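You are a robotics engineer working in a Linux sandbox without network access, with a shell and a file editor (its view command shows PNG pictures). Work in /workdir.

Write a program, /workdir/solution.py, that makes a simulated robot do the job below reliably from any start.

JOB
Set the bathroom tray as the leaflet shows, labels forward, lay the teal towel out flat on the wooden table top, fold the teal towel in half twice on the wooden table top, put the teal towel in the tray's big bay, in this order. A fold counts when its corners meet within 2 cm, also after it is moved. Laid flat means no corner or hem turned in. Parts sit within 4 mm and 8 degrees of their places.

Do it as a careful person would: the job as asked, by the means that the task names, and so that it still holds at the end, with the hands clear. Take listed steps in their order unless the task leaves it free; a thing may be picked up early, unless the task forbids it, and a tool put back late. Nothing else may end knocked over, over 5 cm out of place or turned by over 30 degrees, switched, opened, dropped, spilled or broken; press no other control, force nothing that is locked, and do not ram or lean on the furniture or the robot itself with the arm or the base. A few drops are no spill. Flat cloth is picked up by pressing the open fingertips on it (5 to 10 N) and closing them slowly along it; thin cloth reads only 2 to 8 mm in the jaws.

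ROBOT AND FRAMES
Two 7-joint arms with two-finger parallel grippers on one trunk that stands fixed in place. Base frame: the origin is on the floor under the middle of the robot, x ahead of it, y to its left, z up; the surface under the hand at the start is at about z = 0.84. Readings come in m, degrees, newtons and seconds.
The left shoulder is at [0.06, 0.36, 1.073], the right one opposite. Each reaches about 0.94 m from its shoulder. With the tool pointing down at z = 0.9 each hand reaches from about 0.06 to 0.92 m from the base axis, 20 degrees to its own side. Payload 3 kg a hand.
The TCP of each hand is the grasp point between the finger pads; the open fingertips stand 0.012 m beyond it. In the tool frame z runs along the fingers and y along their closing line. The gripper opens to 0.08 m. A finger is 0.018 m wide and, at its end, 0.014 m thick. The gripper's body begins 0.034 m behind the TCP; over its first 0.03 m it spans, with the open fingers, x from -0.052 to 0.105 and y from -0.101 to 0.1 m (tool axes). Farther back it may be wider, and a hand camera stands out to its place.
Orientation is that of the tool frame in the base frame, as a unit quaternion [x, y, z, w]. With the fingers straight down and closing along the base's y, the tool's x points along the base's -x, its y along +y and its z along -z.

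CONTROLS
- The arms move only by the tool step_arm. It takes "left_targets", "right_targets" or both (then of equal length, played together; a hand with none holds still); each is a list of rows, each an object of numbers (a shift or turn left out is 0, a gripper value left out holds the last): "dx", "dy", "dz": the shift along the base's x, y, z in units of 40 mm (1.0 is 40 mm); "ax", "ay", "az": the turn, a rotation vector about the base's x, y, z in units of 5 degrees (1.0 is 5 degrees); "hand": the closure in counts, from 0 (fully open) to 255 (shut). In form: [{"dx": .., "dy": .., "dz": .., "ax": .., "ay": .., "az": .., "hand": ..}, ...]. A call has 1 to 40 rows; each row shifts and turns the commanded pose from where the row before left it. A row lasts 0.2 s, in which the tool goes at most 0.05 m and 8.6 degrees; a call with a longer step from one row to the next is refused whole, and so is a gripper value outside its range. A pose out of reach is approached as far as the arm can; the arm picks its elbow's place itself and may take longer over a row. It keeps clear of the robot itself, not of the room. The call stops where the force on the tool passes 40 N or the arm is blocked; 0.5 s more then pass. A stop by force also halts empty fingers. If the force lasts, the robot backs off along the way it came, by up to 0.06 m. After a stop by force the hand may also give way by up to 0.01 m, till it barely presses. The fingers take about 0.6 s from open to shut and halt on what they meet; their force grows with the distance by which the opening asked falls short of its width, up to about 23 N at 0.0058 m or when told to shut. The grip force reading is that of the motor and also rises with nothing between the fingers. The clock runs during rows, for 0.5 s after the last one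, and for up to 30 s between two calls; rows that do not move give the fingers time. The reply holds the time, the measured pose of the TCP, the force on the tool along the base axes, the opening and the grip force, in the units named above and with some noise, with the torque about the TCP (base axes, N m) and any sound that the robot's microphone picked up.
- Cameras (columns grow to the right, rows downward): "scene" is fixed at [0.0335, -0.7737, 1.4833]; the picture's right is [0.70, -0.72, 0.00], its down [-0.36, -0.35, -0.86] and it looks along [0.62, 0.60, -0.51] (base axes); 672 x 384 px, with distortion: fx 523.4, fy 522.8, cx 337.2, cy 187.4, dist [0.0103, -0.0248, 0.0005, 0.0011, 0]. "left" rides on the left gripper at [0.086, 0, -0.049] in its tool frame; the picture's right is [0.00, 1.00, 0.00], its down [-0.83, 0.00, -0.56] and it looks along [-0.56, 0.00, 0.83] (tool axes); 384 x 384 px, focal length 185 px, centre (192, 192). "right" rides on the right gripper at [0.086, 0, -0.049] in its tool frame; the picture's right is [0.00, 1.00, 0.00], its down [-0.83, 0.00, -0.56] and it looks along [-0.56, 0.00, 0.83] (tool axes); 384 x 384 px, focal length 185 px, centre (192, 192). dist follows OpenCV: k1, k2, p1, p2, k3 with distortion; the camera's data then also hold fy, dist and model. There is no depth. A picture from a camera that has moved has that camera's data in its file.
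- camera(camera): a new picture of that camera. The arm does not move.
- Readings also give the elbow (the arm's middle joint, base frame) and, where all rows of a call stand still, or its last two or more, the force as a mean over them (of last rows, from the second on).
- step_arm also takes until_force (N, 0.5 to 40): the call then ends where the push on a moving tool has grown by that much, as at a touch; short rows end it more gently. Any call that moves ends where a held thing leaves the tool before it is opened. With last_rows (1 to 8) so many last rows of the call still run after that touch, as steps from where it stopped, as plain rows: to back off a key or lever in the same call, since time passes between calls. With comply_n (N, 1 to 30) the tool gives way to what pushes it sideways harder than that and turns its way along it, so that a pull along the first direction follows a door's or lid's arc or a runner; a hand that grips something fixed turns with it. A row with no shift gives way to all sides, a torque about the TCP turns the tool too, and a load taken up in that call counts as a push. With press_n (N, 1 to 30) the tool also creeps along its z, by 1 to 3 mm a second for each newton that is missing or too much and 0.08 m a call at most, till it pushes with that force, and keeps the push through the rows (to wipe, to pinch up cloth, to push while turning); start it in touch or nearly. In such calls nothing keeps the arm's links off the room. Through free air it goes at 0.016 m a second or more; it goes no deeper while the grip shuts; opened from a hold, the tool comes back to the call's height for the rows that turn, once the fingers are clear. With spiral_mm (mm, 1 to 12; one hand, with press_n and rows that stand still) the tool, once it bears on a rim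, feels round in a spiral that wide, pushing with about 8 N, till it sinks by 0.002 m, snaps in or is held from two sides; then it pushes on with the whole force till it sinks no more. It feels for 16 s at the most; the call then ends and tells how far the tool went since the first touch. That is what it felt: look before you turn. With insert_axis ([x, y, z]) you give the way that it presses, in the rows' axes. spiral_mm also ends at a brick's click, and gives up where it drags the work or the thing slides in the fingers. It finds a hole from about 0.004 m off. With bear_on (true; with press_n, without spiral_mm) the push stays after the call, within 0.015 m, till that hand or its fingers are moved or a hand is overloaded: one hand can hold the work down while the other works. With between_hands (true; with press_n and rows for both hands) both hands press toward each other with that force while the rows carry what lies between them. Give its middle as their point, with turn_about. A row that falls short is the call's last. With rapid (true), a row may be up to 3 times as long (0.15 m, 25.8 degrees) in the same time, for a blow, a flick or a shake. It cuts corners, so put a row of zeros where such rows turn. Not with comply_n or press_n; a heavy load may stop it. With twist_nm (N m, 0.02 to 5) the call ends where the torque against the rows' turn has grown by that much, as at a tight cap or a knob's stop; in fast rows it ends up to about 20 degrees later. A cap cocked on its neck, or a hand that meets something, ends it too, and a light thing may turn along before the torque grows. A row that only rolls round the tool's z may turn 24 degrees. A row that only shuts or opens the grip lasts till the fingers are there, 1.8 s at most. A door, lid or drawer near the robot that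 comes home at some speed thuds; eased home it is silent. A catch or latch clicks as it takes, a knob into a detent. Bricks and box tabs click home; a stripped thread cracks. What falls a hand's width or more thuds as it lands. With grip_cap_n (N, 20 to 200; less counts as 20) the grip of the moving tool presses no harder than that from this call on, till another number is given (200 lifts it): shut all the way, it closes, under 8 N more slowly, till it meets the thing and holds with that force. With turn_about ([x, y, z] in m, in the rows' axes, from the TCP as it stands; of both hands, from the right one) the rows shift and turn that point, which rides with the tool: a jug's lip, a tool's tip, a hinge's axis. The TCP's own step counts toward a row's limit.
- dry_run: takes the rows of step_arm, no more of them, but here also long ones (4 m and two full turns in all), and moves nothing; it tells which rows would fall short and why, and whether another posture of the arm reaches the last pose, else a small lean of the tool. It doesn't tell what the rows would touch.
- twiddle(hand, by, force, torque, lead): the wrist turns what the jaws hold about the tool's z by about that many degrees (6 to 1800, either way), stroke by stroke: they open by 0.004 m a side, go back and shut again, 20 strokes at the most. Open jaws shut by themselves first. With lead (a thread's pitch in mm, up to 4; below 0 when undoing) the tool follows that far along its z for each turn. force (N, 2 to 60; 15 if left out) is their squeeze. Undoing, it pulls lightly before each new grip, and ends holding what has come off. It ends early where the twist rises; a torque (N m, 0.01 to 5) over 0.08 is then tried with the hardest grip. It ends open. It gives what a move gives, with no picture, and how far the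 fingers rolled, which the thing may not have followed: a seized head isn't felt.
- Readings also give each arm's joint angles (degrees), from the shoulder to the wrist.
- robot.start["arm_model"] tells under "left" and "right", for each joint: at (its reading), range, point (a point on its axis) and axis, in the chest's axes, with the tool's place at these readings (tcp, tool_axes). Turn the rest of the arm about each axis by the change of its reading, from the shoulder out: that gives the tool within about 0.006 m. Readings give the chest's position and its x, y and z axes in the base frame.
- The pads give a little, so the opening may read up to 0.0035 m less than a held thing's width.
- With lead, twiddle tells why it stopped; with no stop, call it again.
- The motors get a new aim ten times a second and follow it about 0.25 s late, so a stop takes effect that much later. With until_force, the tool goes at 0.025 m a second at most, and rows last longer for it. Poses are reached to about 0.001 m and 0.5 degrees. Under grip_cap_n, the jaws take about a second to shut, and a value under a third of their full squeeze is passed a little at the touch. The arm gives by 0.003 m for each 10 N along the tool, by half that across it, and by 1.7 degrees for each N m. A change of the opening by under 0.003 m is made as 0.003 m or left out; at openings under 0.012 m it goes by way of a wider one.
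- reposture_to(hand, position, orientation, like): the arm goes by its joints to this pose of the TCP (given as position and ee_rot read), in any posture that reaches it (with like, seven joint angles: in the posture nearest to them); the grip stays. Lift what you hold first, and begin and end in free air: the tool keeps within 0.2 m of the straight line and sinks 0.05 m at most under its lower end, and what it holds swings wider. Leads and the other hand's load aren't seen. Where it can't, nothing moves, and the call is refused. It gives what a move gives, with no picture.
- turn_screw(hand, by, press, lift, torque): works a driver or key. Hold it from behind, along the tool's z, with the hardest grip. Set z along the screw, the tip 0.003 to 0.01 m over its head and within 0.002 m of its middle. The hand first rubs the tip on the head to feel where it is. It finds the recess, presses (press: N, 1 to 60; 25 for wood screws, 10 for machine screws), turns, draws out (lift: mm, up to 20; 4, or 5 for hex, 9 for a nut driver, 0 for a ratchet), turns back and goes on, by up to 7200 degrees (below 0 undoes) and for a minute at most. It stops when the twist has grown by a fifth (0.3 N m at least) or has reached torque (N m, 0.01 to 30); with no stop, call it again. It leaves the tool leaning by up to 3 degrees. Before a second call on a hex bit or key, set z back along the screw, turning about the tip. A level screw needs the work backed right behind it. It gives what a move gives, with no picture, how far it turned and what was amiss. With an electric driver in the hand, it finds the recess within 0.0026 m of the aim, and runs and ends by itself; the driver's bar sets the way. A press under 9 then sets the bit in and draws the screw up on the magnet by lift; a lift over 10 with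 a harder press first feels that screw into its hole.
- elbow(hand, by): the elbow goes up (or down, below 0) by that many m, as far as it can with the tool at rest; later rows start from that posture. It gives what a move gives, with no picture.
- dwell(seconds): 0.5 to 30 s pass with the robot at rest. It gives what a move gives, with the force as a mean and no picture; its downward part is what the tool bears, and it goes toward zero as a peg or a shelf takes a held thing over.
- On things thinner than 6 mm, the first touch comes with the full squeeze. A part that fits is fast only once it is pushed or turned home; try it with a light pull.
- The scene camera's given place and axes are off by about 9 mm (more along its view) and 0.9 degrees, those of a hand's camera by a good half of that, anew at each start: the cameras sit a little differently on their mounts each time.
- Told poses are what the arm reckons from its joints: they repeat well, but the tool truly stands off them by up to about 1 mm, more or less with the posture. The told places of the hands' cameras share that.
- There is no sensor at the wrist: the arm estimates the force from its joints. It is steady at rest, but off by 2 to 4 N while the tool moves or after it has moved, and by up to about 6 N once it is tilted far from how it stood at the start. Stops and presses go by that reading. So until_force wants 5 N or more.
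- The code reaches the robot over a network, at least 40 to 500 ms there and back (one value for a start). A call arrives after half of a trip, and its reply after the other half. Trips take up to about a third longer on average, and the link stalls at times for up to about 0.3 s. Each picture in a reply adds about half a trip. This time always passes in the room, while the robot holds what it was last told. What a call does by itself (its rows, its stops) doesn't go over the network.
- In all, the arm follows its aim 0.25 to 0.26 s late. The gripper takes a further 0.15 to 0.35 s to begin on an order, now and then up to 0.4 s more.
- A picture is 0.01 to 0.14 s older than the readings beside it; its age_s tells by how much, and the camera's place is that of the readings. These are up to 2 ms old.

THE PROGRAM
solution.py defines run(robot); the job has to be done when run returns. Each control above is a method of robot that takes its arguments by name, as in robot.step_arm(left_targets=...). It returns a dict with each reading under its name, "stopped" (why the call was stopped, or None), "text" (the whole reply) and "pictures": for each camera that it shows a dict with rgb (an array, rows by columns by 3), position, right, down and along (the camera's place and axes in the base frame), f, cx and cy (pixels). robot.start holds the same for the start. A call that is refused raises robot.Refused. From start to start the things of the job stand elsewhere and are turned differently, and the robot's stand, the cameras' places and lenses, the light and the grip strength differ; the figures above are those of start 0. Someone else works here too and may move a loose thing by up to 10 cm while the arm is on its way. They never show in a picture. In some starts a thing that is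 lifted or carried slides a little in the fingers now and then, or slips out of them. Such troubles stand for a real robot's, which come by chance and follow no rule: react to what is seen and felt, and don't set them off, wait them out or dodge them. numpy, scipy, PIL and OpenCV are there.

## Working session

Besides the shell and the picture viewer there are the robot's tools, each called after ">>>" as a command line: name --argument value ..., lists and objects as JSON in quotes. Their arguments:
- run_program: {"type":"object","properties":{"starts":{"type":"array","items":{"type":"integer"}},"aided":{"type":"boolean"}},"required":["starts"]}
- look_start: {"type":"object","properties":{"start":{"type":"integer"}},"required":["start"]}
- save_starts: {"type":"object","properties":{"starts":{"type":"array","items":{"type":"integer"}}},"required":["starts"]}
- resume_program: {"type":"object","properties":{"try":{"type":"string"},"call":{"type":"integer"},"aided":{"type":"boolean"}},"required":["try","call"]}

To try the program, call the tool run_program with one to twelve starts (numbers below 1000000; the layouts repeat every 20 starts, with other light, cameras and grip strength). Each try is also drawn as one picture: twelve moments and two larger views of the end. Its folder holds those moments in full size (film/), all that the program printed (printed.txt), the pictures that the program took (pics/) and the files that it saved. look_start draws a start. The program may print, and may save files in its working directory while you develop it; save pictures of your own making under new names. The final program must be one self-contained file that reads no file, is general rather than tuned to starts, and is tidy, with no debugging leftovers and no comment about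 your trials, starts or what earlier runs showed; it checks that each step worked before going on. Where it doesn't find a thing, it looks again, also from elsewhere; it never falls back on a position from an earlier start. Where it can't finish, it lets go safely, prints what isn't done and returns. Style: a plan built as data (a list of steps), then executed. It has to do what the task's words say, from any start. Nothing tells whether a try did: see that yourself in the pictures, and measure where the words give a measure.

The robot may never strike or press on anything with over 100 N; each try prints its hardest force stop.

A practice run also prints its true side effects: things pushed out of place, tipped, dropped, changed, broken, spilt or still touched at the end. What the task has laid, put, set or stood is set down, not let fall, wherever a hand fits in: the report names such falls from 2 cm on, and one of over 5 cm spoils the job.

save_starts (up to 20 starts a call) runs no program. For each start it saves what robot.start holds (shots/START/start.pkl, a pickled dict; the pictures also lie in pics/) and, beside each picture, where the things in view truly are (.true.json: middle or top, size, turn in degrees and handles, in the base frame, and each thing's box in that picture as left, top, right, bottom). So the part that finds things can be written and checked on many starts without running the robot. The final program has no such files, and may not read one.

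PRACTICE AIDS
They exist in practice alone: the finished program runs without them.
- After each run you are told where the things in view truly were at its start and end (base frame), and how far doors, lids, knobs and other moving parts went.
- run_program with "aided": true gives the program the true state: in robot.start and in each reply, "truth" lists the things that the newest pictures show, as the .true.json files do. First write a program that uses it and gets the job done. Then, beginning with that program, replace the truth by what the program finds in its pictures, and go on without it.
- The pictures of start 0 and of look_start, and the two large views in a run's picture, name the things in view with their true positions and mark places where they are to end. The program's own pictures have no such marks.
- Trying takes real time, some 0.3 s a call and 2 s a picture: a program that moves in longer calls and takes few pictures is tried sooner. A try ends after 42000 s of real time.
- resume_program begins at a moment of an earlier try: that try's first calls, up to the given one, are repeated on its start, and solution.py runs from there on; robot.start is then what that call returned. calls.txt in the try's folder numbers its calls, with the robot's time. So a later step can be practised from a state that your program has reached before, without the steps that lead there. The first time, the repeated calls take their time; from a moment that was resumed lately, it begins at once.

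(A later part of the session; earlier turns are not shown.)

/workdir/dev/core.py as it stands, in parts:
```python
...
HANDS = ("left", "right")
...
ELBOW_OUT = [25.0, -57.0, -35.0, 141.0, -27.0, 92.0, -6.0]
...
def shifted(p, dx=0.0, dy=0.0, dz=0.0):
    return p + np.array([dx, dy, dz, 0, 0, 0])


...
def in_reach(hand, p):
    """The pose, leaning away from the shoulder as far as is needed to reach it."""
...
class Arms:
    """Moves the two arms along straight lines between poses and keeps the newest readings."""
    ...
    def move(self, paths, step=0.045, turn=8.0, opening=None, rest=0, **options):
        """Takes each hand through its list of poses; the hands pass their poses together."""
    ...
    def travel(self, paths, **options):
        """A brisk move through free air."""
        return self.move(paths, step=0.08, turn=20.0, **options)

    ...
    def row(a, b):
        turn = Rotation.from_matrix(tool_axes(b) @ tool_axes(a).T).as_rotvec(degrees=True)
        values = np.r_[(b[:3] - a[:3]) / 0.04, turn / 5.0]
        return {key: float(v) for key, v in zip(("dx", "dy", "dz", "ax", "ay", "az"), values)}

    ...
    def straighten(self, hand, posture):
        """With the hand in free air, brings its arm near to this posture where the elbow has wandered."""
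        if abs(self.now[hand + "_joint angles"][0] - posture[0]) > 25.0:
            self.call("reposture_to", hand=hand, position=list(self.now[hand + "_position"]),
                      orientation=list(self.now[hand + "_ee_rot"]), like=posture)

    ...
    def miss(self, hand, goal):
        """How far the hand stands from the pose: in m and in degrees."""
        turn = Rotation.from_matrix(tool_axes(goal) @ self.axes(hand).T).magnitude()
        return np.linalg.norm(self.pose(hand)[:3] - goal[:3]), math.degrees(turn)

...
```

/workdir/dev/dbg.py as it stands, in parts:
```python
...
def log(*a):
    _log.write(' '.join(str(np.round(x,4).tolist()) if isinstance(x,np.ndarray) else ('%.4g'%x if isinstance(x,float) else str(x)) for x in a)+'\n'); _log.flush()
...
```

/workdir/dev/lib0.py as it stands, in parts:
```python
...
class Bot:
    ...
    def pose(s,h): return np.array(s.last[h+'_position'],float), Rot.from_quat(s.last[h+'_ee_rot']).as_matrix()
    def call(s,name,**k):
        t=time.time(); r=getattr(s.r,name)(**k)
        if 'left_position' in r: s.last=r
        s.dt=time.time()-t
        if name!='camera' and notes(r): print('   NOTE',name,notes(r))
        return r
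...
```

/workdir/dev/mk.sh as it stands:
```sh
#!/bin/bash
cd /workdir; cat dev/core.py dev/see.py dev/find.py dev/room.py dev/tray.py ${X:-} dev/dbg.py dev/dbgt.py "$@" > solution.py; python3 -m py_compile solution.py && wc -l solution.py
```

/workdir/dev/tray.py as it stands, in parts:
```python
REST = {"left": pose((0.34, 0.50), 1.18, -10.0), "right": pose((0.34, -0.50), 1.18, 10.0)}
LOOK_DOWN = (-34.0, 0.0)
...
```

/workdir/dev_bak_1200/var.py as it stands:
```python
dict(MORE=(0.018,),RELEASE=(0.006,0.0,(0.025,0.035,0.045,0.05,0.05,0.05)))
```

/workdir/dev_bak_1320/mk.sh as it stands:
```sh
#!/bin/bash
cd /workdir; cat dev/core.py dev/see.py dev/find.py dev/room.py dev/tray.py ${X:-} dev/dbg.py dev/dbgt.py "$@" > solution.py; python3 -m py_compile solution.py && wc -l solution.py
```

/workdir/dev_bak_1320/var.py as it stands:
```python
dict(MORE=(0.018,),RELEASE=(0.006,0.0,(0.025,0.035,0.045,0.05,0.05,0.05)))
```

```bash
cd /workdir; sed -n '/done: check the tray/,$p' runs/057_start1056/log.txt | grep -vE "straighten|RAISE|JOINTS| tip |held 0" | cut -c1-175 | head -90
```

```text
>> done: check the tray
 p53 look t439 (541 -348 843) (467 -422 843) (289 -402 843) (469 -599 843) 0.35
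    quad (295 -404) (407 -568) (567 -448) (551 -334) sides (198 200 116 265) bow 57 area 388 True front 0.272 side -0.191
TAKE short (306 -429) (456 -578)
   NOTE ['left hand out of reach, approached as far as the arm can: row 14 (row 14: the arm would meet the other arm; short by 0.012 m and 0.0 degrees)', 'stopped in row 15 (l
>> setback: lay the towel flat: stopped in row 15 (left hand): the arm was blocked (arm near the other arm); the commanded pose is now the measured one
   at [309, -429, 978, -77, 3, -11] [457, -580, 976, 147, -15, 10] 0.047 0.0466
LET_GO
 p55 look t456 (541 -348 843) (467 -422 843) (289 -402 843) (469 -599 843) 0.35
    quad (294 -402) (406 -567) (568 -446) (552 -334) sides (199 202 113 266) bow 58 area 388 True front 0.272 side -0.191
TAKE short (306 -429) (456 -578)
   NOTE ['left hand out of reach, approached as far as the arm can: row 14 (row 14: the arm would meet the other arm; short by 0.012 m and 0.0 degrees)'] w 0.047 0.0466
>> setback: lay the towel flat: the left hand fell short of its goal
   at [306, -428, 931, -76, 3, -11] [455, -578, 917, 147, -15, 10] 0.047 0.0466
LET_GO
 p57 look t473 (541 -348 843) (467 -422 843) (289 -402 843) (469 -599 843) 0.35
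    quad (295 -402) (408 -568) (567 -449) (551 -334) sides (200 199 116 265) bow 56 area 388 True front 0.272 side -0.191
TOW
  pinch [459, -558, 855, 90, 0, 0]
TRAIL
 p58 look t496 (416 -343 843) (415 -293 843) (430 -566 843) (423 -694 843) 0.56
    quad (357 -261) (399 -687) (424 -693) (528 -283) sides (428 25 424 172) bow 50 area 658 True front 0.272 side -0.191
TAKE top (495 -293) (416 -660)
  pinch [495, -293, 855, -105, 0, 0] [416, -660, 855, 75, 0, 0]
HANG_AND_LAY
  stretch False 0.3809
   NOTE ['stopped in row 11 (left hand): the held thing left the tool; the commanded pose is now the measured one'] w 0.0002 0.0042
>> setback: lay the towel flat: stopped in row 11 (left hand): the held thing left the tool; the commanded pose is now the measured one
   at [362, -249, 1053, -90, -2, 0] [363, -622, 1053, 90, -1, 0] 0.0002 0.0042
LET_GO
TRAIL
 p60 look t541 (449 -320 843) (381 -243 843) (449 -511 843) (415 -678 843) 0.48
    quad (353 -221) (365 -640) (426 -691) (493 -260) sides (419 79 436 145) bow 35 area 558 True front 0.272 side -0.191
TAKE top (461 -281) (414 -659)
  pinch [461, -281, 855, -99, 0, 0] [414, -659, 855, 81, 0, 0]
HANG_AND_LAY
  stretch False 0.3825
 p62 look t578 (527 -244 843) (492 -231 843) (332 -583 843) (597 -640 844) 0.74
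    quad (477 -183) (334 -585) (609 -649) (609 -222) sides (427 283 427 138) bow 38 area 895 True front 0.272 side -0.191
TAKE long (593 -245) (591 -616)
  pinch [591, -260, 858, -96, 3, -4] [587, -603, 855, 103, 0, 0]
HANG_AND_LAY
  stretch False 0.3803
 p66 look t619 (567 -248 843) (440 -193 843) (338 -576 843) (596 -637 843) 0.78
    quad (423 -190) (339 -577) (615 -648) (618 -217) sides (396 285 431 197) bow 20 area 943 True front 0.272 side -0.191
TAKE top (587 -237) (587 -617)
  pinch [587, -237, 856, -90, 1, -1] [587, -617, 855, 90, 0, 0]
HANG_AND_LAY
  stretch False 0.3797
 p68 look t653 (514 -257 842) (443 -193 849) (338 -577 843) (591 -641 843) 0.74
    quad (439 -187) (339 -578) (611 -650) (603 -215) sides (404 281 435 167) bow 11 area 893 True front 0.272 side -0.191
TAKE top (570 -242) (584 -617)
  pinch [570, -242, 855, -89, 0, 0] [584, -617, 855, 91, 0, 0]
HANG_AND_LAY
  stretch False 0.3811
 p70 look t692 (489 -255 843) (473 -193 843) (346 -580 843) (580 -655 843) 0.72
    quad (470 -183) (348 -582) (598 -660) (613 -226) sides (417 262 434 150) bow 11 area 865 True front 0.272 side -0.191
TAKE long (596 -249) (590 -626)
  pinch [598, -254, 858, -99, 4, -5] [587, -630, 855, 84, 0, 0]
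HANG_AND_LAY
  stretch False 0.3808
 p73 look t732 (491 -250 843) (472 -214 843) (347 -588 843) (587 -649 843) 0.72
    quad (468 -183) (349 -589) (603 -654) (601 -214) sides (424 263 441 136) bow 24 area 877 True front 0.272 side -0.191
TAKE long (586 -238) (594 -619)
  pinch [586, -246, 856, -94, 1, -2] [593, -620, 855, 87, 0, 0]
HANG_AND_LAY
  stretch False 0.3821
 p77 look t775 (524 -255 843) (447 -193 843) (350 -590 843) (590 -652 843) 0.73
    quad (446 -191) (351 -591) (605 -659) (603 -217) sides (412 263 443 159) bow 11 area 875 True front 0.272 side -0.191
>> setback: lay the towel flat: it did not come out right
   at [341, 500, 1180, -10, 0, 0] [582, -429, 1159, 0, -34, 0] 0.0798 0.08
LET_GO
 p80 look t780 (524 -255 843) (447 -193 843) (350 -590 843) (590 -652 843) 0.73
    quad (446 -193) (351 -591) (606 -659) (605 -216) sides (410 263 443 160) bow 10 area 874 True front 0.272 side -0.191
>> not done: lay the towel flat, fold the towel once, fold the towel again, put the towel in the bay
END real 5230
```

```bash
cd /workdir; for d in 057_start1056 056_start916 055_start716 055_start636 048_start716; do echo $d; sed -n '/^TAKE /,$p' runs/$d/log.txt | head -14 | grep -E "TAKE|straighten|JOINTS|pinch \[" | cut -c1-200 | head -7; done; cat dev/dbg.py | head -50
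```

```text
057_start1056
TAKE short (306 -429) (456 -578)
  straighten left [-50.7, -47.9, 17.3, 142.2, 12.4, 84.3, -50.5] [22.3, -56.4, -31.9, 140.9, -26.4, 91.0, -7.4]
  straighten right [-20.4, 13.3, 16.1, 86.7, -6.1, 114.3, -4.3] [-5.8, 12.9, -0.6, 86.8, -3.6, 114.0, -6.9]
TAKE short (306 -429) (456 -578)
  straighten left [-11.4, -46.7, -10.7, 142.7, -8.0, 83.3, -27.9] [22.1, -57.0, -31.6, 141.1, -26.4, 90.9, -7.0]
056_start916
TAKE short (308 -425) (456 -574)
  straighten left [-26.3, -45.4, -0.2, 142.8, -0.2, 82.4, -36.5] [27.1, -59.3, -34.4, 140.7, -29.3, 92.9, -4.0]
  straighten right [-9.2, 13.5, 3.6, 85.8, -4.6, 114.7, -6.0] [-4.8, 13.5, -1.4, 85.8, -3.8, 114.6, -6.7]
  pinch [309, -425, 857, -77, 3, -10] [459, -576, 857, 147, -15, 10]
TAKE_CORNER
  pinch [531, -252, 855, 1, 0, 0]
055_start716
TAKE short (309 -428) (457 -577)
  straighten left [-25.8, -45.4, -0.6, 142.7, -0.1, 82.5, -36.0] [22.1, -56.5, -31.8, 140.9, -26.2, 90.8, -7.2]
  pinch [309, -426, 857, -76, 3, -11] [459, -579, 857, 148, -15, 10]
TAKE_CORNER
  pinch [532, -244, 855, 0, 0, 0]
055_start636
TAKE short (307 -428) (456 -576)
  straighten left [-26.1, -45.3, -0.2, 142.6, -0.2, 82.8, -35.9] [26.8, -58.9, -34.1, 140.5, -28.8, 93.1, -3.7]
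  straighten right [-19.5, 13.8, 15.3, 86.0, -6.3, 114.5, -4.2] [-4.0, 13.3, -2.7, 86.1, -3.6, 114.2, -7.1]
  pinch [309, -423, 857, -75, 3, -11] [458, -578, 857, 148, -15, 10]
TAKE_CORNER
  pinch [519, -248, 855, 5, 0, 0]
048_start716
TAKE short (309 -428) (457 -576)
  straighten left [-50.2, -47.4, 16.7, 142.1, 12.2, 84.4, -50.2] [22.2, -56.4, -32.0, 140.8, -26.3, 91.1, -7.4]
  straighten right [-19.0, 14.0, 14.9, 85.5, -6.5, 114.9, -4.4] [-4.9, 13.6, -1.6, 85.5, -4.0, 114.7, -7.0]
  pinch [309, -427, 857, -76, 3, -11] [459, -578, 857, 147, -15, 10]
TAKE_CORNER
  pinch [535, -243, 855, 2, 0, 0]

# ---- debugging only
import time, os, pickle, traceback
_log=open('log.txt','a'); _t0=time.time(); START=int(os.getcwd().split('start')[-1].split('_')[0])
def log(*a):
    _log.write(' '.join(str(np.round(x,4).tolist()) if isinstance(x,np.ndarray) else ('%.4g'%x if isinstance(x,float) else str(x)) for x in a)+'\n'); _log.flush()
STD=('position','ee_rot','ft_force','moment','width','gripper_force','joint angles','elbow','joints allow','chest','time','mean force','stops so far')
_call=Arms.call; TR={}; NP=[0]
def _dcall(s,control,**k):
    r=_call(s,control,**k)
    for t in r.get('truth') or []: TR[t['name']]=t
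    if control!='camera':
        n=[l[:210] for l in r['text'].split('\n') if l and not any(x in l.split(':')[0] for x in STD)]
        n=[l for l in n if 'changed by as much as was asked' not in l]
        if n: log('   NOTE',n,'w',r['left_width'],r['right_width'])
        for h in HANDS:
            q=r[h+'_joint angles']
            if h+'_targets' in k and (q[6]>116 or q[6]<-206): log('   JOINTS',h,q)
    return r
Arms.call=_dcall
def mm(c): return '('+' '.join('%d'%round(1000*x) for x in c)+')'
def towel(a,tag):
    t=TR['teal towel']
    log(tag,'t%.0f/%.0f'%(a.now['time'],time.time()-_t0),'w',a.width('left'),a.width('right'),' '.join(mm(c) for c in t['own_corners']),t['lies_open'],t['top_z'])
    return np.array(t['own_corners'])
def snap(a,tag,cam='scene'):
    p=a.call('camera',camera=cam)['pictures'][cam]; NP[0]+=1
    cv2.imwrite('s%02d_%s.png'%(NP[0],tag),p['rgb'][:,:,::-1]); return p
def guarded(f):
    def run(robot):
        for t in robot.start.get('truth') or []: TR[t['name']]=t
        a=Arms(robot)
        try: f(a)
        except Setback as e: log('SETBACK',e,[f.name+':%d'%f.lineno for f in traceback.extract_tb(e.__traceback__)][2:],a.pose('left'),a.pose('right')); snap(a,'fail')
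        except Exception:
            log(traceback.format_exc())
            if 'm_start' in os.getcwd(): raise
    return run
```

```bash
cd /workdir; grep -n -B3 -A3 "near the other arm" runs/057_start1056/calls.txt | cut -c1-260 | head -20; ls runs/057_start1056/film | head -20
```

```text
00_0s.png
01_49s.png
02_74s.png
03_118s.png
04_167s.png
05_233s.png
06_280s.png
07_394s.png
08_517s.png
09_648s.png
10_720s.png
11_795s.png
```

```bash
cd /workdir; cat > dev/e32.py <<'EOF'
import re
@guarded
def run(a):
    a.travel(REST)
    a.travel({'right':in_reach('right',pose((.559,-.431),1.16,0.0,LOOK_DOWN))},opening=.08,rest=1)
    for h in HANDS: a.straighten(h,ELBOW_OUT)
    R=pose((.456,-.578),.857,147,(-15,10)); L=pose((.306,-.429),.857,-77,(3,-11))
    a.travel({'left':in_reach('left',shifted(L,dz=.17)),'right':shifted(R,dz=.17)},opening=.047,rest=1)
    def state(tag): log(tag,*[a.now[h+k] for h in HANDS for k in ('_joint angles','_elbow')])
    def dry(g):
        st=np.linspace(a.pose('left'),g,7); r=a.robot.dry_run(left_targets=[Arms.row(p,q) for p,q in zip(st,st[1:])]); t=r['text']
        m=re.findall(r'row (\d+): ([^;]*); short by ([\d.]+) m',t)
        if not hasattr(dry,'s') and m: dry.s=1; log(t[:700])
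        return '%s%s:%d'%(m[0][0],'O' if 'other arm' in m[0][1] else 'R',1000*float(m[-1][2])) if m else 'ok'
    def table():
        log('  dx',[dry(in_reach('left',shifted(L,dx))) for dx in (-.02,-.01,-.005,0,.005,.01,.02)])
        log('  dy',[dry(in_reach('left',shifted(L,0,dy))) for dy in (-.02,-.01,-.005,.005,.01,.02)])
        log('  yaw',[dry(L+(0,0,0,y,0,0)) for y in (-30,-15,15,30,60)])
        log('  leanx',[dry(in_reach('left',L+(0,0,0,0,l,0))) for l in (-12,-6,-3,3,6)])
        log('  leany',[dry(in_reach('left',L+(0,0,0,0,0,l))) for l in (-15,-10,-5)])
    a.move({'right':shifted(R,dz=.02)},rest=1); state('base'); table()
    for h,by in (('right',-.1),('right',.2),('left',.1),('left',-.2)):
        try: r=a.call('elbow',hand=h,by=by)
        except Setback as e: log(e)
        state('elbow %s %s'%(h,by)); table()
EOF
X="dev/cloth.py dev/towel.py dev/main.py" dev/mk.sh dev/e32.py
```

```text
2193 solution.py
```

>>> run_program --starts '[1056]' --aided true

```text
start 1056: the program ran to its end; ended at 39 s after 139 calls; force stops 0; side effects: none; picture: runs/058_start1056/film.png
truly, at the start (base frame, m): shampoo refill middle [0.54, -0.145, 0.894], turned -60.0 degrees; shower gel refill middle [0.521, -0.028, 0.894], turned 88.0 degrees; body lotion refill middle [0.54, -0.088, 0.894], turned -70.0 degrees; tooth mug middle [0.45, -0.04, 0.887], turned -90.0 degrees; china soap dish middle [0.455, -0.132, 0.856], turned -10.0 degrees; lemon soap middle [0.367, -0.055, 0.856], turned -102.0 degrees; mug cover middle [0.365, -0.14, 0.854], turned -90.0 degrees; teal towel middle [0.461, -0.437, 0.86], its own corners [[0.541, -0.348, 0.843], [0.467, -0.422, 0.843], [0.289, -0.402, 0.843], [0.469, -0.599, 0.843]], 35%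 lying open; wooden table top top [0.695, -0.45, 0.84], turned -90.0 degrees; tray's big bay top [0.455, -0.086, 0.846], turned -90.0 degrees; wooden bathroom tray middle [0.455, -0.04, 0.855], turned -90.0 degrees; stud press lever middle [0.806, -0.09, 1.162], turned to -0.0 degrees (shut 0.0, open 38.0); face towel middle [0.72, 0.23, 1.039], its own corners [[0.852, 0.164, 1.037], [0.851, 0.169, 1.042], [0.59, 0.17, 1.043], [0.591, 0.166, 1.037]], 52% lying open; laundry scale pan middle [0.72, 0.23, 1.035], slid to 0.0003 (shut 0.0, open 0.03); yellow t-shirt middle [0.418, 0.257, 0.89], its own corners (two of the hem, then the upper outer ends) [[0.41, 0.337, 0.858], [0.421, 0.265, 0.857], [0.32, 0.208, 0.857], [0.494, 0.312, 0.857]], the middle of its top edge [0.394, 0.17, 0.864], 20% lying open; small blue tub middle [0.409, 0.261, 0.894], turned -90.0 degrees
truly, at the end (base frame, m): shampoo refill middle [0.54, -0.145, 0.894], turned -60.0 degrees; shower gel refill middle [0.521, -0.028, 0.894], turned 88.0 degrees; body lotion refill middle [0.54, -0.088, 0.894], turned -70.0 degrees; tooth mug middle [0.45, -0.04, 0.887], turned -90.0 degrees; china soap dish middle [0.455, -0.132, 0.856], turned -10.0 degrees; lemon soap middle [0.367, -0.055, 0.856], turned -102.0 degrees; mug cover middle [0.365, -0.14, 0.854], turned -90.0 degrees; teal towel middle [0.461, -0.437, 0.86], its own corners [[0.541, -0.348, 0.843], [0.467, -0.422, 0.843], [0.289, -0.402, 0.843], [0.469, -0.599, 0.843]], 35% lying open; wooden table top top [0.695, -0.45, 0.84], turned -90.0 degrees; tray's big bay top [0.455, -0.086, 0.846], turned -90.0 degrees; film sleeve middle [0.6, -0.75, 0.84], its own corners [[0.66, -0.83, 0.84], [0.66, -0.67, 0.84], [0.54, -0.67, 0.84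], [0.54, -0.83, 0.84]], 100% lying open; bathroom tray leaflet middle [0.795, -0.575, 0.973], turned -90.0 degrees
truly, parts that move: stud press lever turns from 0 (shut) to 38 (open) degrees: -0 at the start, -0 to -0 on the way, -0 at the end; laundry scale pan slides from 0 (shut) to 30 (open) mm: 0.3 at the start, 0.3 to 0.3 on the way, 0.3 at the end
```

```bash
cd /workdir; cut -c1-400 runs/058_start1056/log.txt; python3 dev/tv.py 0.28 3 57:1056:58,60,62,66,70,77
```

```text
  straighten right [-17.5, 14.0, 13.0, 85.6, -6.1, 115.0, -4.6] [-7.3, 13.6, 1.1, 85.7, -4.2, 114.7, -6.5]
base [65.1, 51.4, 14.3, 51.9, -11.8, 63.2, -0.4] [0.167, 0.0819, 1.208] [86.7, -25.7, -116.1, 132.4, -25.5, 57.6, -157.2] [0.1239, -0.534, 1.3421]
left hand would fall short: row 3, 4, 5, 6 (row 3: the arm would meet the other arm; short by 0.019 m and 0.0 degrees; no clear posture reaches the last pose from here; it does with the tool turned by [-29.0, -7.0, 0.0] degrees about the base axes)
  dx ['3O:19', '3O:9', '3O:9', '3O:9', '3O:9', '3O:9', '4O:28']
  dy ['3O:19', '3O:19', '3O:9', '3O:9', '4O:28', '4O:9']
  yaw ['2O:8', '3O:19', '3O:9', '3O:9', '3O:7']
  leanx ['5O:9', '4O:19', '4O:28', '3O:19', '3O:19']
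  leany ['3O:8', 'ok', '4O:28']
elbow right -0.1 [65.1, 51.4, 14.3, 52.0, -11.8, 63.2, -0.4] [0.167, 0.0819, 1.208] [73.4, -53.8, -99.7, 129.5, -51.8, 74.2, -138.8] [0.0629, -0.6351, 1.249]
  dx ['1O:5', '2O:22', '2O:8', '4O:27', '5O:28', '5O:19', 'ok']
  dy ['4O:19', '4O:19', '4O:19', '3O:25', '2O:4', '2O:20']
  yaw ['1O:11', '2O:27', '4O:9', '4O:9', '4O:6']
  leanx ['ok', 'ok', '5O:19', '2O:4', '2O:17']
  leany ['2O:20', '2O:12', '3O:28']
   NOTE ['right hand out of reach, approached as far as the arm can: row 1'] w 0.047 0.047
elbow right 0.2 [65.1, 51.3, 14.3, 52.1, -11.8, 63.2, -0.4] [0.167, 0.0819, 1.208] [109.2, -14.9, -138.7, 133.4, -10.4, 53.8, -168.5] [0.1579, -0.475, 1.3619]
  dx ['3O:29', '3O:28', '3O:28', '3O:28', '3O:28', '3O:27', '3O:19']
  dy ['2O:10', '3O:28', '3O:28', '3O:28', '3O:19', '3O:19']
  yaw ['3O:28', '3O:28', '3O:28', '3O:28', '3O:28']
  leanx ['4O:28', '3O:19', '3O:19', '3O:28', '2O:9']
  leany ['3O:19', '3O:19', '3O:28']
   NOTE ['left hand out of reach, approached as far as the arm can: row 1'] w 0.047 0.047
elbow left 0.1 [65.0, 51.3, 14.3, 52.1, -11.8, 63.2, -0.4] [0.167, 0.0819, 1.208] [109.1, -14.9, -138.6, 133.4, -10.5, 53.8, -168.4] [0.158, -0.4758, 1.362]
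  dx ['3O:29', '3O:28', '3O:28', '3O:28', '3O:28', '3O:27', '3O:19']
  dy ['2O:10', '3O:28', '3O:28', '3O:28', '3O:19', '3O:19']
  yaw ['3O:28', '3O:28', '3O:28', '3O:28', '3O:28']
  leanx ['4O:28', '3O:19', '3O:19', '3O:28', '2O:9']
  leany ['3O:19', '3O:19', '3O:28']
   NOTE ['left hand out of reach, approached as far as the arm can: row 1'] w 0.047 0.047
elbow left -0.2 [48.8, 95.6, 127.3, 49.6, -124.3, 99.0, 12.0] [0.2209, 0.0772, 1.0919] [109.1, -14.9, -138.6, 133.4, -10.5, 53.8, -168.4] [0.158, -0.4758, 1.362]
  dx ['2O:7', '2O:5', '2O:4', '3O:28', '3O:28', '3O:28', '3O:26']
  dy ['2O:8', '2O:6', '2O:4', '3O:28', '3O:27', '3O:23']
  yaw ['3O:28', '3O:28', '3O:28', '3O:28', '3O:29']
  leanx ['3O:5', '3O:21', '3O:26', '2O:6', '2O:9']
  leany ['3O:23', '3O:28', '3O:28']
```

View /workdir/v/a.png

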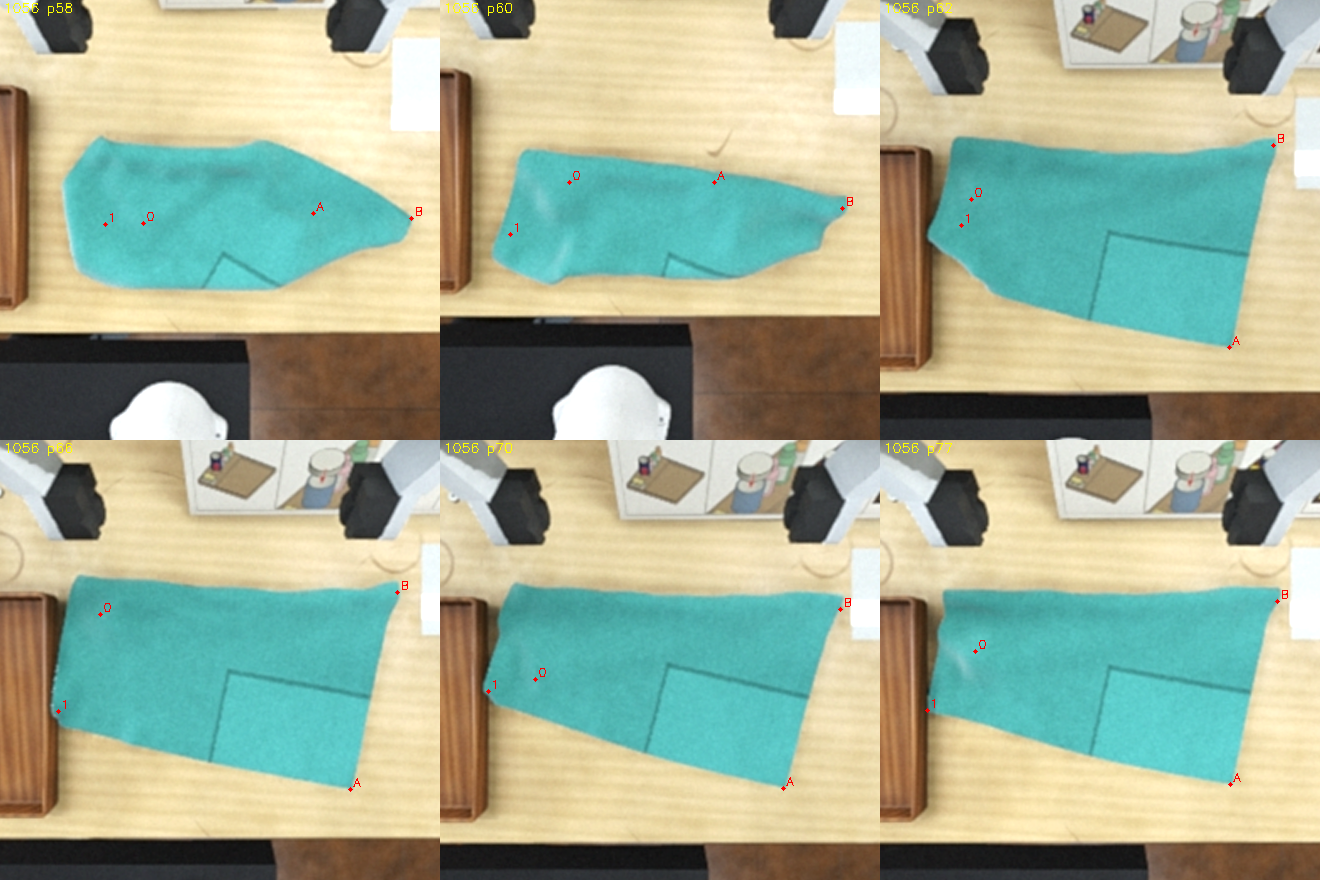

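```bash
cd /workdir; cat > dev/e33.py <<'EOF'
@guarded
def run(a):
    R0=pose((.456,-.578),.857,147,(-15,10)); L0=pose((.306,-.429),.857,-77,(3,-11))
    def q(h): return np.round(a.now[h+'_joint angles']).astype(int)
    def trial(tag,L,like=None,R=R0):
        try:
            a.travel({'left':REST['left'],'right':in_reach('right',pose((.559,-.431),1.16,0.0,LOOK_DOWN))},opening=.08,rest=1)
            a.straighten('left',ELBOW_OUT)
            a.call('reposture_to',hand='right',position=list(a.now['right_position']),orientation=list(a.now['right_ee_rot']),like=[-5,13,0,86,-4,114,-7])
            if like:
                a.travel({'right':shifted(R,dz=.17)},rest=1); q0=q('right')
                a.call('reposture_to',hand='right',position=list(a.now['right_position']),orientation=list(a.now['right_ee_rot']),like=like); log('   ',q0,'->',q('right'))
            a.travel({h:[in_reach(h,shifted(p,dz=z)) for z in (.17,.06)] for h,p in (('left',L),('right',R))},opening=.047,rest=1)
            m1=a.miss('left',in_reach('left',shifted(L,dz=.06)))[0]
            a.move({'left':shifted(L,dz=.012),'right':shifted(R,dz=.012)},step=.025,rest=1)
            log(tag,'miss %.0f %.0f'%(1e3*m1,1e3*a.miss('left',shifted(L,dz=.012))[0]),q('left'),q('right'))
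        except Setback as e: log(tag,'SETBACK z %.3f'%a.pose('left')[2],q('left'),q('right'))
        try: a.move({h:in_reach(h,shifted(a.pose(h),.03,0,1.03-a.pose(h)[2])) for h in HANDS})
        except Setback as e: log('  rise',e)
    a.travel(REST)
    trial('base',L0); trial('old',shifted(L0,.003,.003))
    for like in ([-25,5,0,132,0,57,-150],[0,-5,-28,132,0,57,-150],[25,-15,-55,132,-10,57,-150]):
        trial('like%d'%like[0],L0,like); trial(' -8',in_reach('left',shifted(L0,-.008,-.008)),like)
    trial('lean',in_reach('left',pose(L0,.857,-105,(-4,-13))))
    trial('tip',in_reach('left',pose((.307,-.418),.857,-77,(2,-9))))
    trial('l2',pose((.319,-.367),.857,-7,(-6,1)),None,shifted(R0,0,.05)); trial('l2-15',pose((.304,-.367),.857,-7,(-6,1)),None,shifted(R0,0,.05))
EOF
X="dev/cloth.py dev/towel.py dev/main.py" dev/mk.sh dev/e33.py
```

```text
2194 solution.py
```

>>> run_program --starts '[1056]' --aided true

```text
start 1056: the program ran to its end; ended at 190 s after 75 calls; force stops 0; side effects: none; picture: runs/059_start1056/film.png
truly, at the start (base frame, m): shampoo refill middle [0.54, -0.145, 0.894], turned -60.0 degrees; shower gel refill middle [0.521, -0.028, 0.894], turned 88.0 degrees; body lotion refill middle [0.54, -0.088, 0.894], turned -70.0 degrees; tooth mug middle [0.45, -0.04, 0.887], turned -90.0 degrees; china soap dish middle [0.455, -0.132, 0.856], turned -10.0 degrees; lemon soap middle [0.367, -0.055, 0.856], turned -102.0 degrees; mug cover middle [0.365, -0.14, 0.854], turned -90.0 degrees; teal towel middle [0.461, -0.437, 0.86], its own corners [[0.541, -0.348, 0.843], [0.467, -0.422, 0.843], [0.289, -0.402, 0.843], [0.469, -0.599, 0.843]], 35% lying open; wooden table top top [0.695, -0.45, 0.84],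 turned -90.0 degrees; tray's big bay top [0.455, -0.086, 0.846], turned -90.0 degrees; wooden bathroom tray middle [0.455, -0.04, 0.855], turned -90.0 degrees; stud press lever middle [0.806, -0.09, 1.162], turned to -0.0 degrees (shut 0.0, open 38.0); face towel middle [0.72, 0.23, 1.039], its own corners [[0.852, 0.164, 1.037], [0.851, 0.169, 1.042], [0.59, 0.17, 1.043], [0.591, 0.166, 1.037]], 52% lying open; laundry scale pan middle [0.72, 0.23, 1.035], slid to 0.0003 (shut 0.0, open 0.03); yellow t-shirt middle [0.418, 0.257, 0.89], its own corners (two of the hem, then the upper outer ends) [[0.41, 0.337, 0.858], [0.421, 0.265, 0.857], [0.32, 0.208, 0.857], [0.494, 0.312, 0.857]], the middle of its top edge [0.394, 0.17, 0.864], 20% lying open; small blue tub middle [0.409, 0.261, 0.894], turned -90.0 degrees
truly, at the end (base frame, m): shampoo refill middle [0.54, -0.145, 0.894], turned -60.0 degrees; shower gel refill middle [0.521, -0.028, 0.894], turned 88.0 degrees; body lotion refill middle [0.54, -0.088, 0.894], turned -70.0 degrees; tooth mug middle [0.45, -0.04, 0.887], turned -90.0 degrees; china soap dish middle [0.455, -0.132, 0.856], turned -10.0 degrees; lemon soap middle [0.367, -0.055, 0.856], turned -102.0 degrees; mug cover middle [0.365, -0.14, 0.854], turned -90.0 degrees; teal towel middle [0.461, -0.437, 0.859], its own corners [[0.541, -0.348, 0.843], [0.467, -0.422, 0.843], [0.29, -0.401, 0.843], [0.476, -0.602, 0.843]], 35% lying open; wooden table top top [0.695, -0.45, 0.84], turned -90.0 degrees; tray's big bay top [0.455, -0.086, 0.846], turned -90.0 degrees; film sleeve middle [0.6, -0.75, 0.84], its own corners [[0.66, -0.83, 0.84], [0.66, -0.67, 0.84], [0.54, -0.67, 0.84], [0.54, -0.83, 0.84]], 100% lying open; bathroom tray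 leaflet middle [0.795, -0.575, 0.973], turned -90.0 degrees; wooden bathroom tray middle [0.455, -0.04, 0.855], turned -90.0 degrees
truly, parts that move: stud press lever turns from 0 (shut) to 38 (open) degrees: -0 at the start, -0 to -0 on the way, -0 at the end; laundry scale pan slides from 0 (shut) to 30 (open) mm: 0.3 at the start, 0.3 to 0.3 on the way, 0.3 at the end
```

```bash
cd /workdir; grep -vE "NOTE|straighten" runs/059_start1056/log.txt | cut -c1-200; cat dev/cloth.py
```

```text
base SETBACK z 0.964 [54, 60, 38, 53, -34, 64, 7] [-20, 2, -9, 130, 2, 66, -178]
old miss 1 0 [51, 70, 45, 52, -47, 60, 11] [-18, 13, -11, 134, 5, 52, -180]
    [-20, -3, -10, 126, 1, 74, -176] -> [-7, -3, -22, 126, 0, 74, -176]
like-25 miss 1 0 [65, 63, 15, 54, -15, 54, 1] [-8, 13, -21, 133, 8, 53, -182]
    [-20, -3, -10, 126, 1, 75, -176] -> [-20, -3, -10, 126, 1, 75, -176]
 -8 SETBACK z 0.985 [53, 62, 44, 50, -41, 66, 10] [-20, 0, -10, 129, 1, 69, -177]
    [-17, -3, -12, 126, 1, 75, -176] -> [16, -4, -45, 126, -1, 75, -175]
like0 miss 1 1 [70, 63, 5, 53, -5, 54, -3] [14, 17, -43, 133, 16, 54, -188]
    [-20, -3, -9, 126, 1, 74, -177] -> [17, -4, -46, 126, -2, 74, -174]
 -8 miss 1 1 [69, 63, 8, 52, -8, 52, -1] [12, 16, -41, 133, 15, 54, -188]
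    [-20, -3, -10, 126, 1, 75, -176] -> [38, -8, -66, 126, -5, 75, -171]
like25 miss 1 0 [68, 63, 9, 53, -10, 54, -1] [28, 23, -57, 132, 24, 57, -194]
    [-19, -3, -10, 126, 1, 75, -177] -> [40, -8, -67, 126, -5, 75, -171]
 -8 miss 1 1 [67, 64, 12, 52, -13, 53, 1] [29, 23, -58, 132, 25, 57, -195]
lean miss 1 1 [63, 63, 15, 53, -7, 54, -33] [-19, 12, -10, 134, 4, 52, -180]
tip miss 1 1 [50, 70, 45, 53, -47, 62, 11] [-21, 12, -9, 133, 4, 52, -179]
l2 miss 1 0 [62, 59, 12, 57, -6, 68, 64] [-14, 10, -10, 138, 6, 51, -176]
l2-15 miss 0 0 [61, 58, 16, 59, -9, 67, 67] [-16, 10, -8, 138, 6, 51, -176]


TOWEL_LENGTH, TOWEL_WIDTH = 0.412, 0.29
OUTLINE_STEP = 0.002


@dataclass
class Corner:
    """A tip of the towel's outline; its flaw tells how little it looks like a flat corner of the cloth."""
    xy: np.ndarray
    ahead: np.ndarray
    behind: np.ndarray
    index: int
    flaw: float


@dataclass(frozen=True)
class Shape:
    """How the towel should lie: its sides, the height of its outline, and by how much a side may be off."""
    length: float
    width: float
    height: float
    leeway: float


class Cloth:
    """The towel and the table round it, as one view shows them from above."""

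    def __init__(self, view, chart, z):
        self.chart = chart
        teal = chart.of(view, view.colour("teal"), z)
        self.seen = np.isfinite(teal)
        self.wood = chart.of(view, view.colour("wood"), TABLE) > 0.5
        self.light = chart.of(view, view.tones[..., 2], z)
        patches = cv2.morphologyEx(np.uint8(teal > 0.5), cv2.MORPH_CLOSE, np.ones((5, 5)))
        contours = cv2.findContours(patches, cv2.RETR_EXTERNAL, cv2.CHAIN_APPROX_NONE)[0]
        contour = max(contours, key=cv2.contourArea, default=None)
        self.area = 0.0 if contour is None else cv2.contourArea(contour) * chart.cell ** 2
        if self.area < 0.0015:
            raise Setback("the towel was not found")
        ring = ndimage.gaussian_filter1d(chart.place(contour[:, 0, ::-1]), 1.5, axis=0, mode="wrap")
        run = np.cumsum(np.linalg.norm(ring - np.roll(ring, 1, 0), axis=1))
        self.outline = np.array([np.interp(np.arange(0.0, run[-1], OUTLINE_STEP), run, axis, period=run[-1]) for axis in ring.T]).T
        self.inside = chart.mask(self.outline)

    @property
    def middle(self):
        return self.chart.xy[self.inside].mean(0)

    @property
    def is_whole(self):
        """Whether all of the outline was in sight."""
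        return not np.any(ndimage.binary_dilation(self.inside, iterations=3) & ~self.seen)

    def near(self, xy, radius):
        return np.linalg.norm(self.chart.xy - xy, axis=2) < radius

    def is_bare(self, xy, radius):
        return self.wood[self.near(xy, radius)].mean() > 0.97

    def table_front(self):
        """The x of the table's front edge."""
        top = (self.wood | self.inside).sum(1) / np.maximum(self.seen.sum(1), 1)
        return self.chart.place((np.argmax(top > 0.5), 0))[0]

    def corner_at(self, index):
        middles, ways, crook = [], [], 0.0
        for sense in (1, -1):
            side = self.outline.take(index + sense * np.arange(4, 21), 0, mode="wrap")
            middles.append(side.mean(0))
            _, spread, axes = np.linalg.svd(side - middles[-1])
            ways.append(axes[0] * np.sign(axes[0] @ (side[-1] - side[0])))
            crook += spread[1] / math.sqrt(len(side))
        tip = self.outline[index]
        angle = wrap(heading(ways[1]) - heading(ways[0]))
        if 40.0 < angle < 140.0:
            tip = middles[0] + ways[0] * np.linalg.solve(np.c_[ways[0], -ways[1]], middles[1] - middles[0])[0]
        patch = self.near(tip + 0.025 * unit(ways[0] + ways[1]), 0.013) & self.seen
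        shading = self.light[patch].std() if patch.any() else 1.0
        flaw = abs(angle - 90.0) / 35 + crook / 0.004 + np.linalg.norm(tip - self.outline[index]) / 0.012 + shading / 0.12
        return Corner(tip, ways[0], ways[1], index, flaw)

    def corners(self):
        """The tips of the outline that are in sight, the likeliest corners first."""
        ahead, behind = (np.roll(self.outline, k, 0) - self.outline for k in (-12, 12))
        bulge = np.sum(ahead[:, ::-1] * [-1, 1] * behind, 1) > 0
        sharp = np.where(bulge, -np.linalg.norm(ahead - behind, axis=1), -1.0)
        tips = np.flatnonzero((sharp == ndimage.maximum_filter1d(sharp, 25, mode="wrap")) & (sharp > -0.043))
        found = [self.corner_at(index) for index in tips if self.seen[self.near(self.outline[index], 0.008)].all()]
        return sorted(found, key=lambda corner: corner.flaw)

    def tip_pairs(self):
        """The pairs of tips, in their order round the outline, with their flaw: how little they look like the ends of a hem."""
        found = []
        for first, second in itertools.permutations(self.corners(), 2):
            run = (second.index - first.index) % len(self.outline)
            chord = np.linalg.norm(second.xy - first.xy)
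            misfit = run * OUTLINE_STEP - chord + abs((TOWEL_WIDTH if chord < TOWEL_WIDTH + 0.025 else TOWEL_LENGTH) - chord)
            if run <= len(self.outline) / 2:
                found.append((first.flaw + second.flaw + misfit / 0.04, first, second))
        return sorted(found, key=lambda pair: pair[0])

    def spot_near(self, xy):
        """The place near this one that lies best inside the outline for both fingers to stand on the cloth."""
        depth = (ndimage.distance_transform_edt(self.inside) * self.chart.cell)[self.inside]
        spots = self.chart.xy[self.inside]
        distance = np.linalg.norm(spots - xy, axis=1)
        return spots[np.argmax(np.minimum(depth, 0.03) - 0.1 * distance - 3.0 * np.maximum(distance - 0.044, 0.0))]

    def quad(self):
        """The corners of a four-sided outline: near left, near right, far right and far left."""
        turn = wrap(cv2.minAreaRect(np.float32(self.outline * 1000))[2], 90.0)
        return [self.corner_at(int(np.argmax(self.outline @ towards(turn + angle)))) for angle in (135, 225, 315, 45)]

    def has_shape(self, shape):
        """Whether the outline is a rectangle of this size, with no corner or hem turned in or sticking out."""
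        tips = np.array([corner.xy for corner in self.quad()])
        sides = np.sort(np.linalg.norm(tips - np.roll(tips, 1, 0), axis=1))
        bow = max(abs(depth_inside(tips, xy)) for xy in self.outline)
        error = np.abs(sides - np.repeat([shape.width, shape.length], 2)).max()
        return error < shape.leeway and bow < 0.018 and self.area > 0.9 * shape.length * shape.width

    def tip_offset(self, xy):
        """How far from this place the tip lies that was seen there; none for a tip too blunt to be told again."""
        if np.linalg.norm(self.outline - xy, axis=1).min() > 0.02:
            raise Setback("the towel's corner is not where it should be")
        offsets = (corner.xy - xy for corner in self.corners())
        return next((offset for offset in offsets if np.linalg.norm(offset) < 0.015), np.zeros(2))

    def hem_offset(self, xy, inward):
        """How far inward of this place the outline passes."""
        along, aside = ((self.outline - xy) @ np.c_[inward, left_of(inward)]).T
        near = along[(np.abs(aside) < 0.012) & (np.abs(along) < 0.03)]
        if not len(near):
            raise Setback("the towel's hem is not where it should be")
        return near.min()
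```

```bash
cd /workdir; ls; wc -l dev/{core,see,find,room,tray,cloth,towel,main}.py; cat dev/mkfull.sh; cat dev/var.py
```

```text
__pycache__
dev
dev_bak_0430
dev_bak_1200
dev_bak_1320
pics
runs
shots
solution.py
start0
v
   218 dev/core.py
   149 dev/see.py
   383 dev/find.py
   106 dev/room.py
   564 dev/tray.py
   136 dev/cloth.py
   477 dev/towel.py
    63 dev/main.py
  2096 total
#!/bin/bash
X="dev/cloth.py dev/towel.py dev/main.py" /workdir/dev/mk.sh dev/dbgw.py dev/full.py "$@"
FIRST_FOLD_ENDS['right']=(0.041+0.006*((START//20)%3),0.0295)
log('VARIANT',FIRST_FOLD_ENDS)
```

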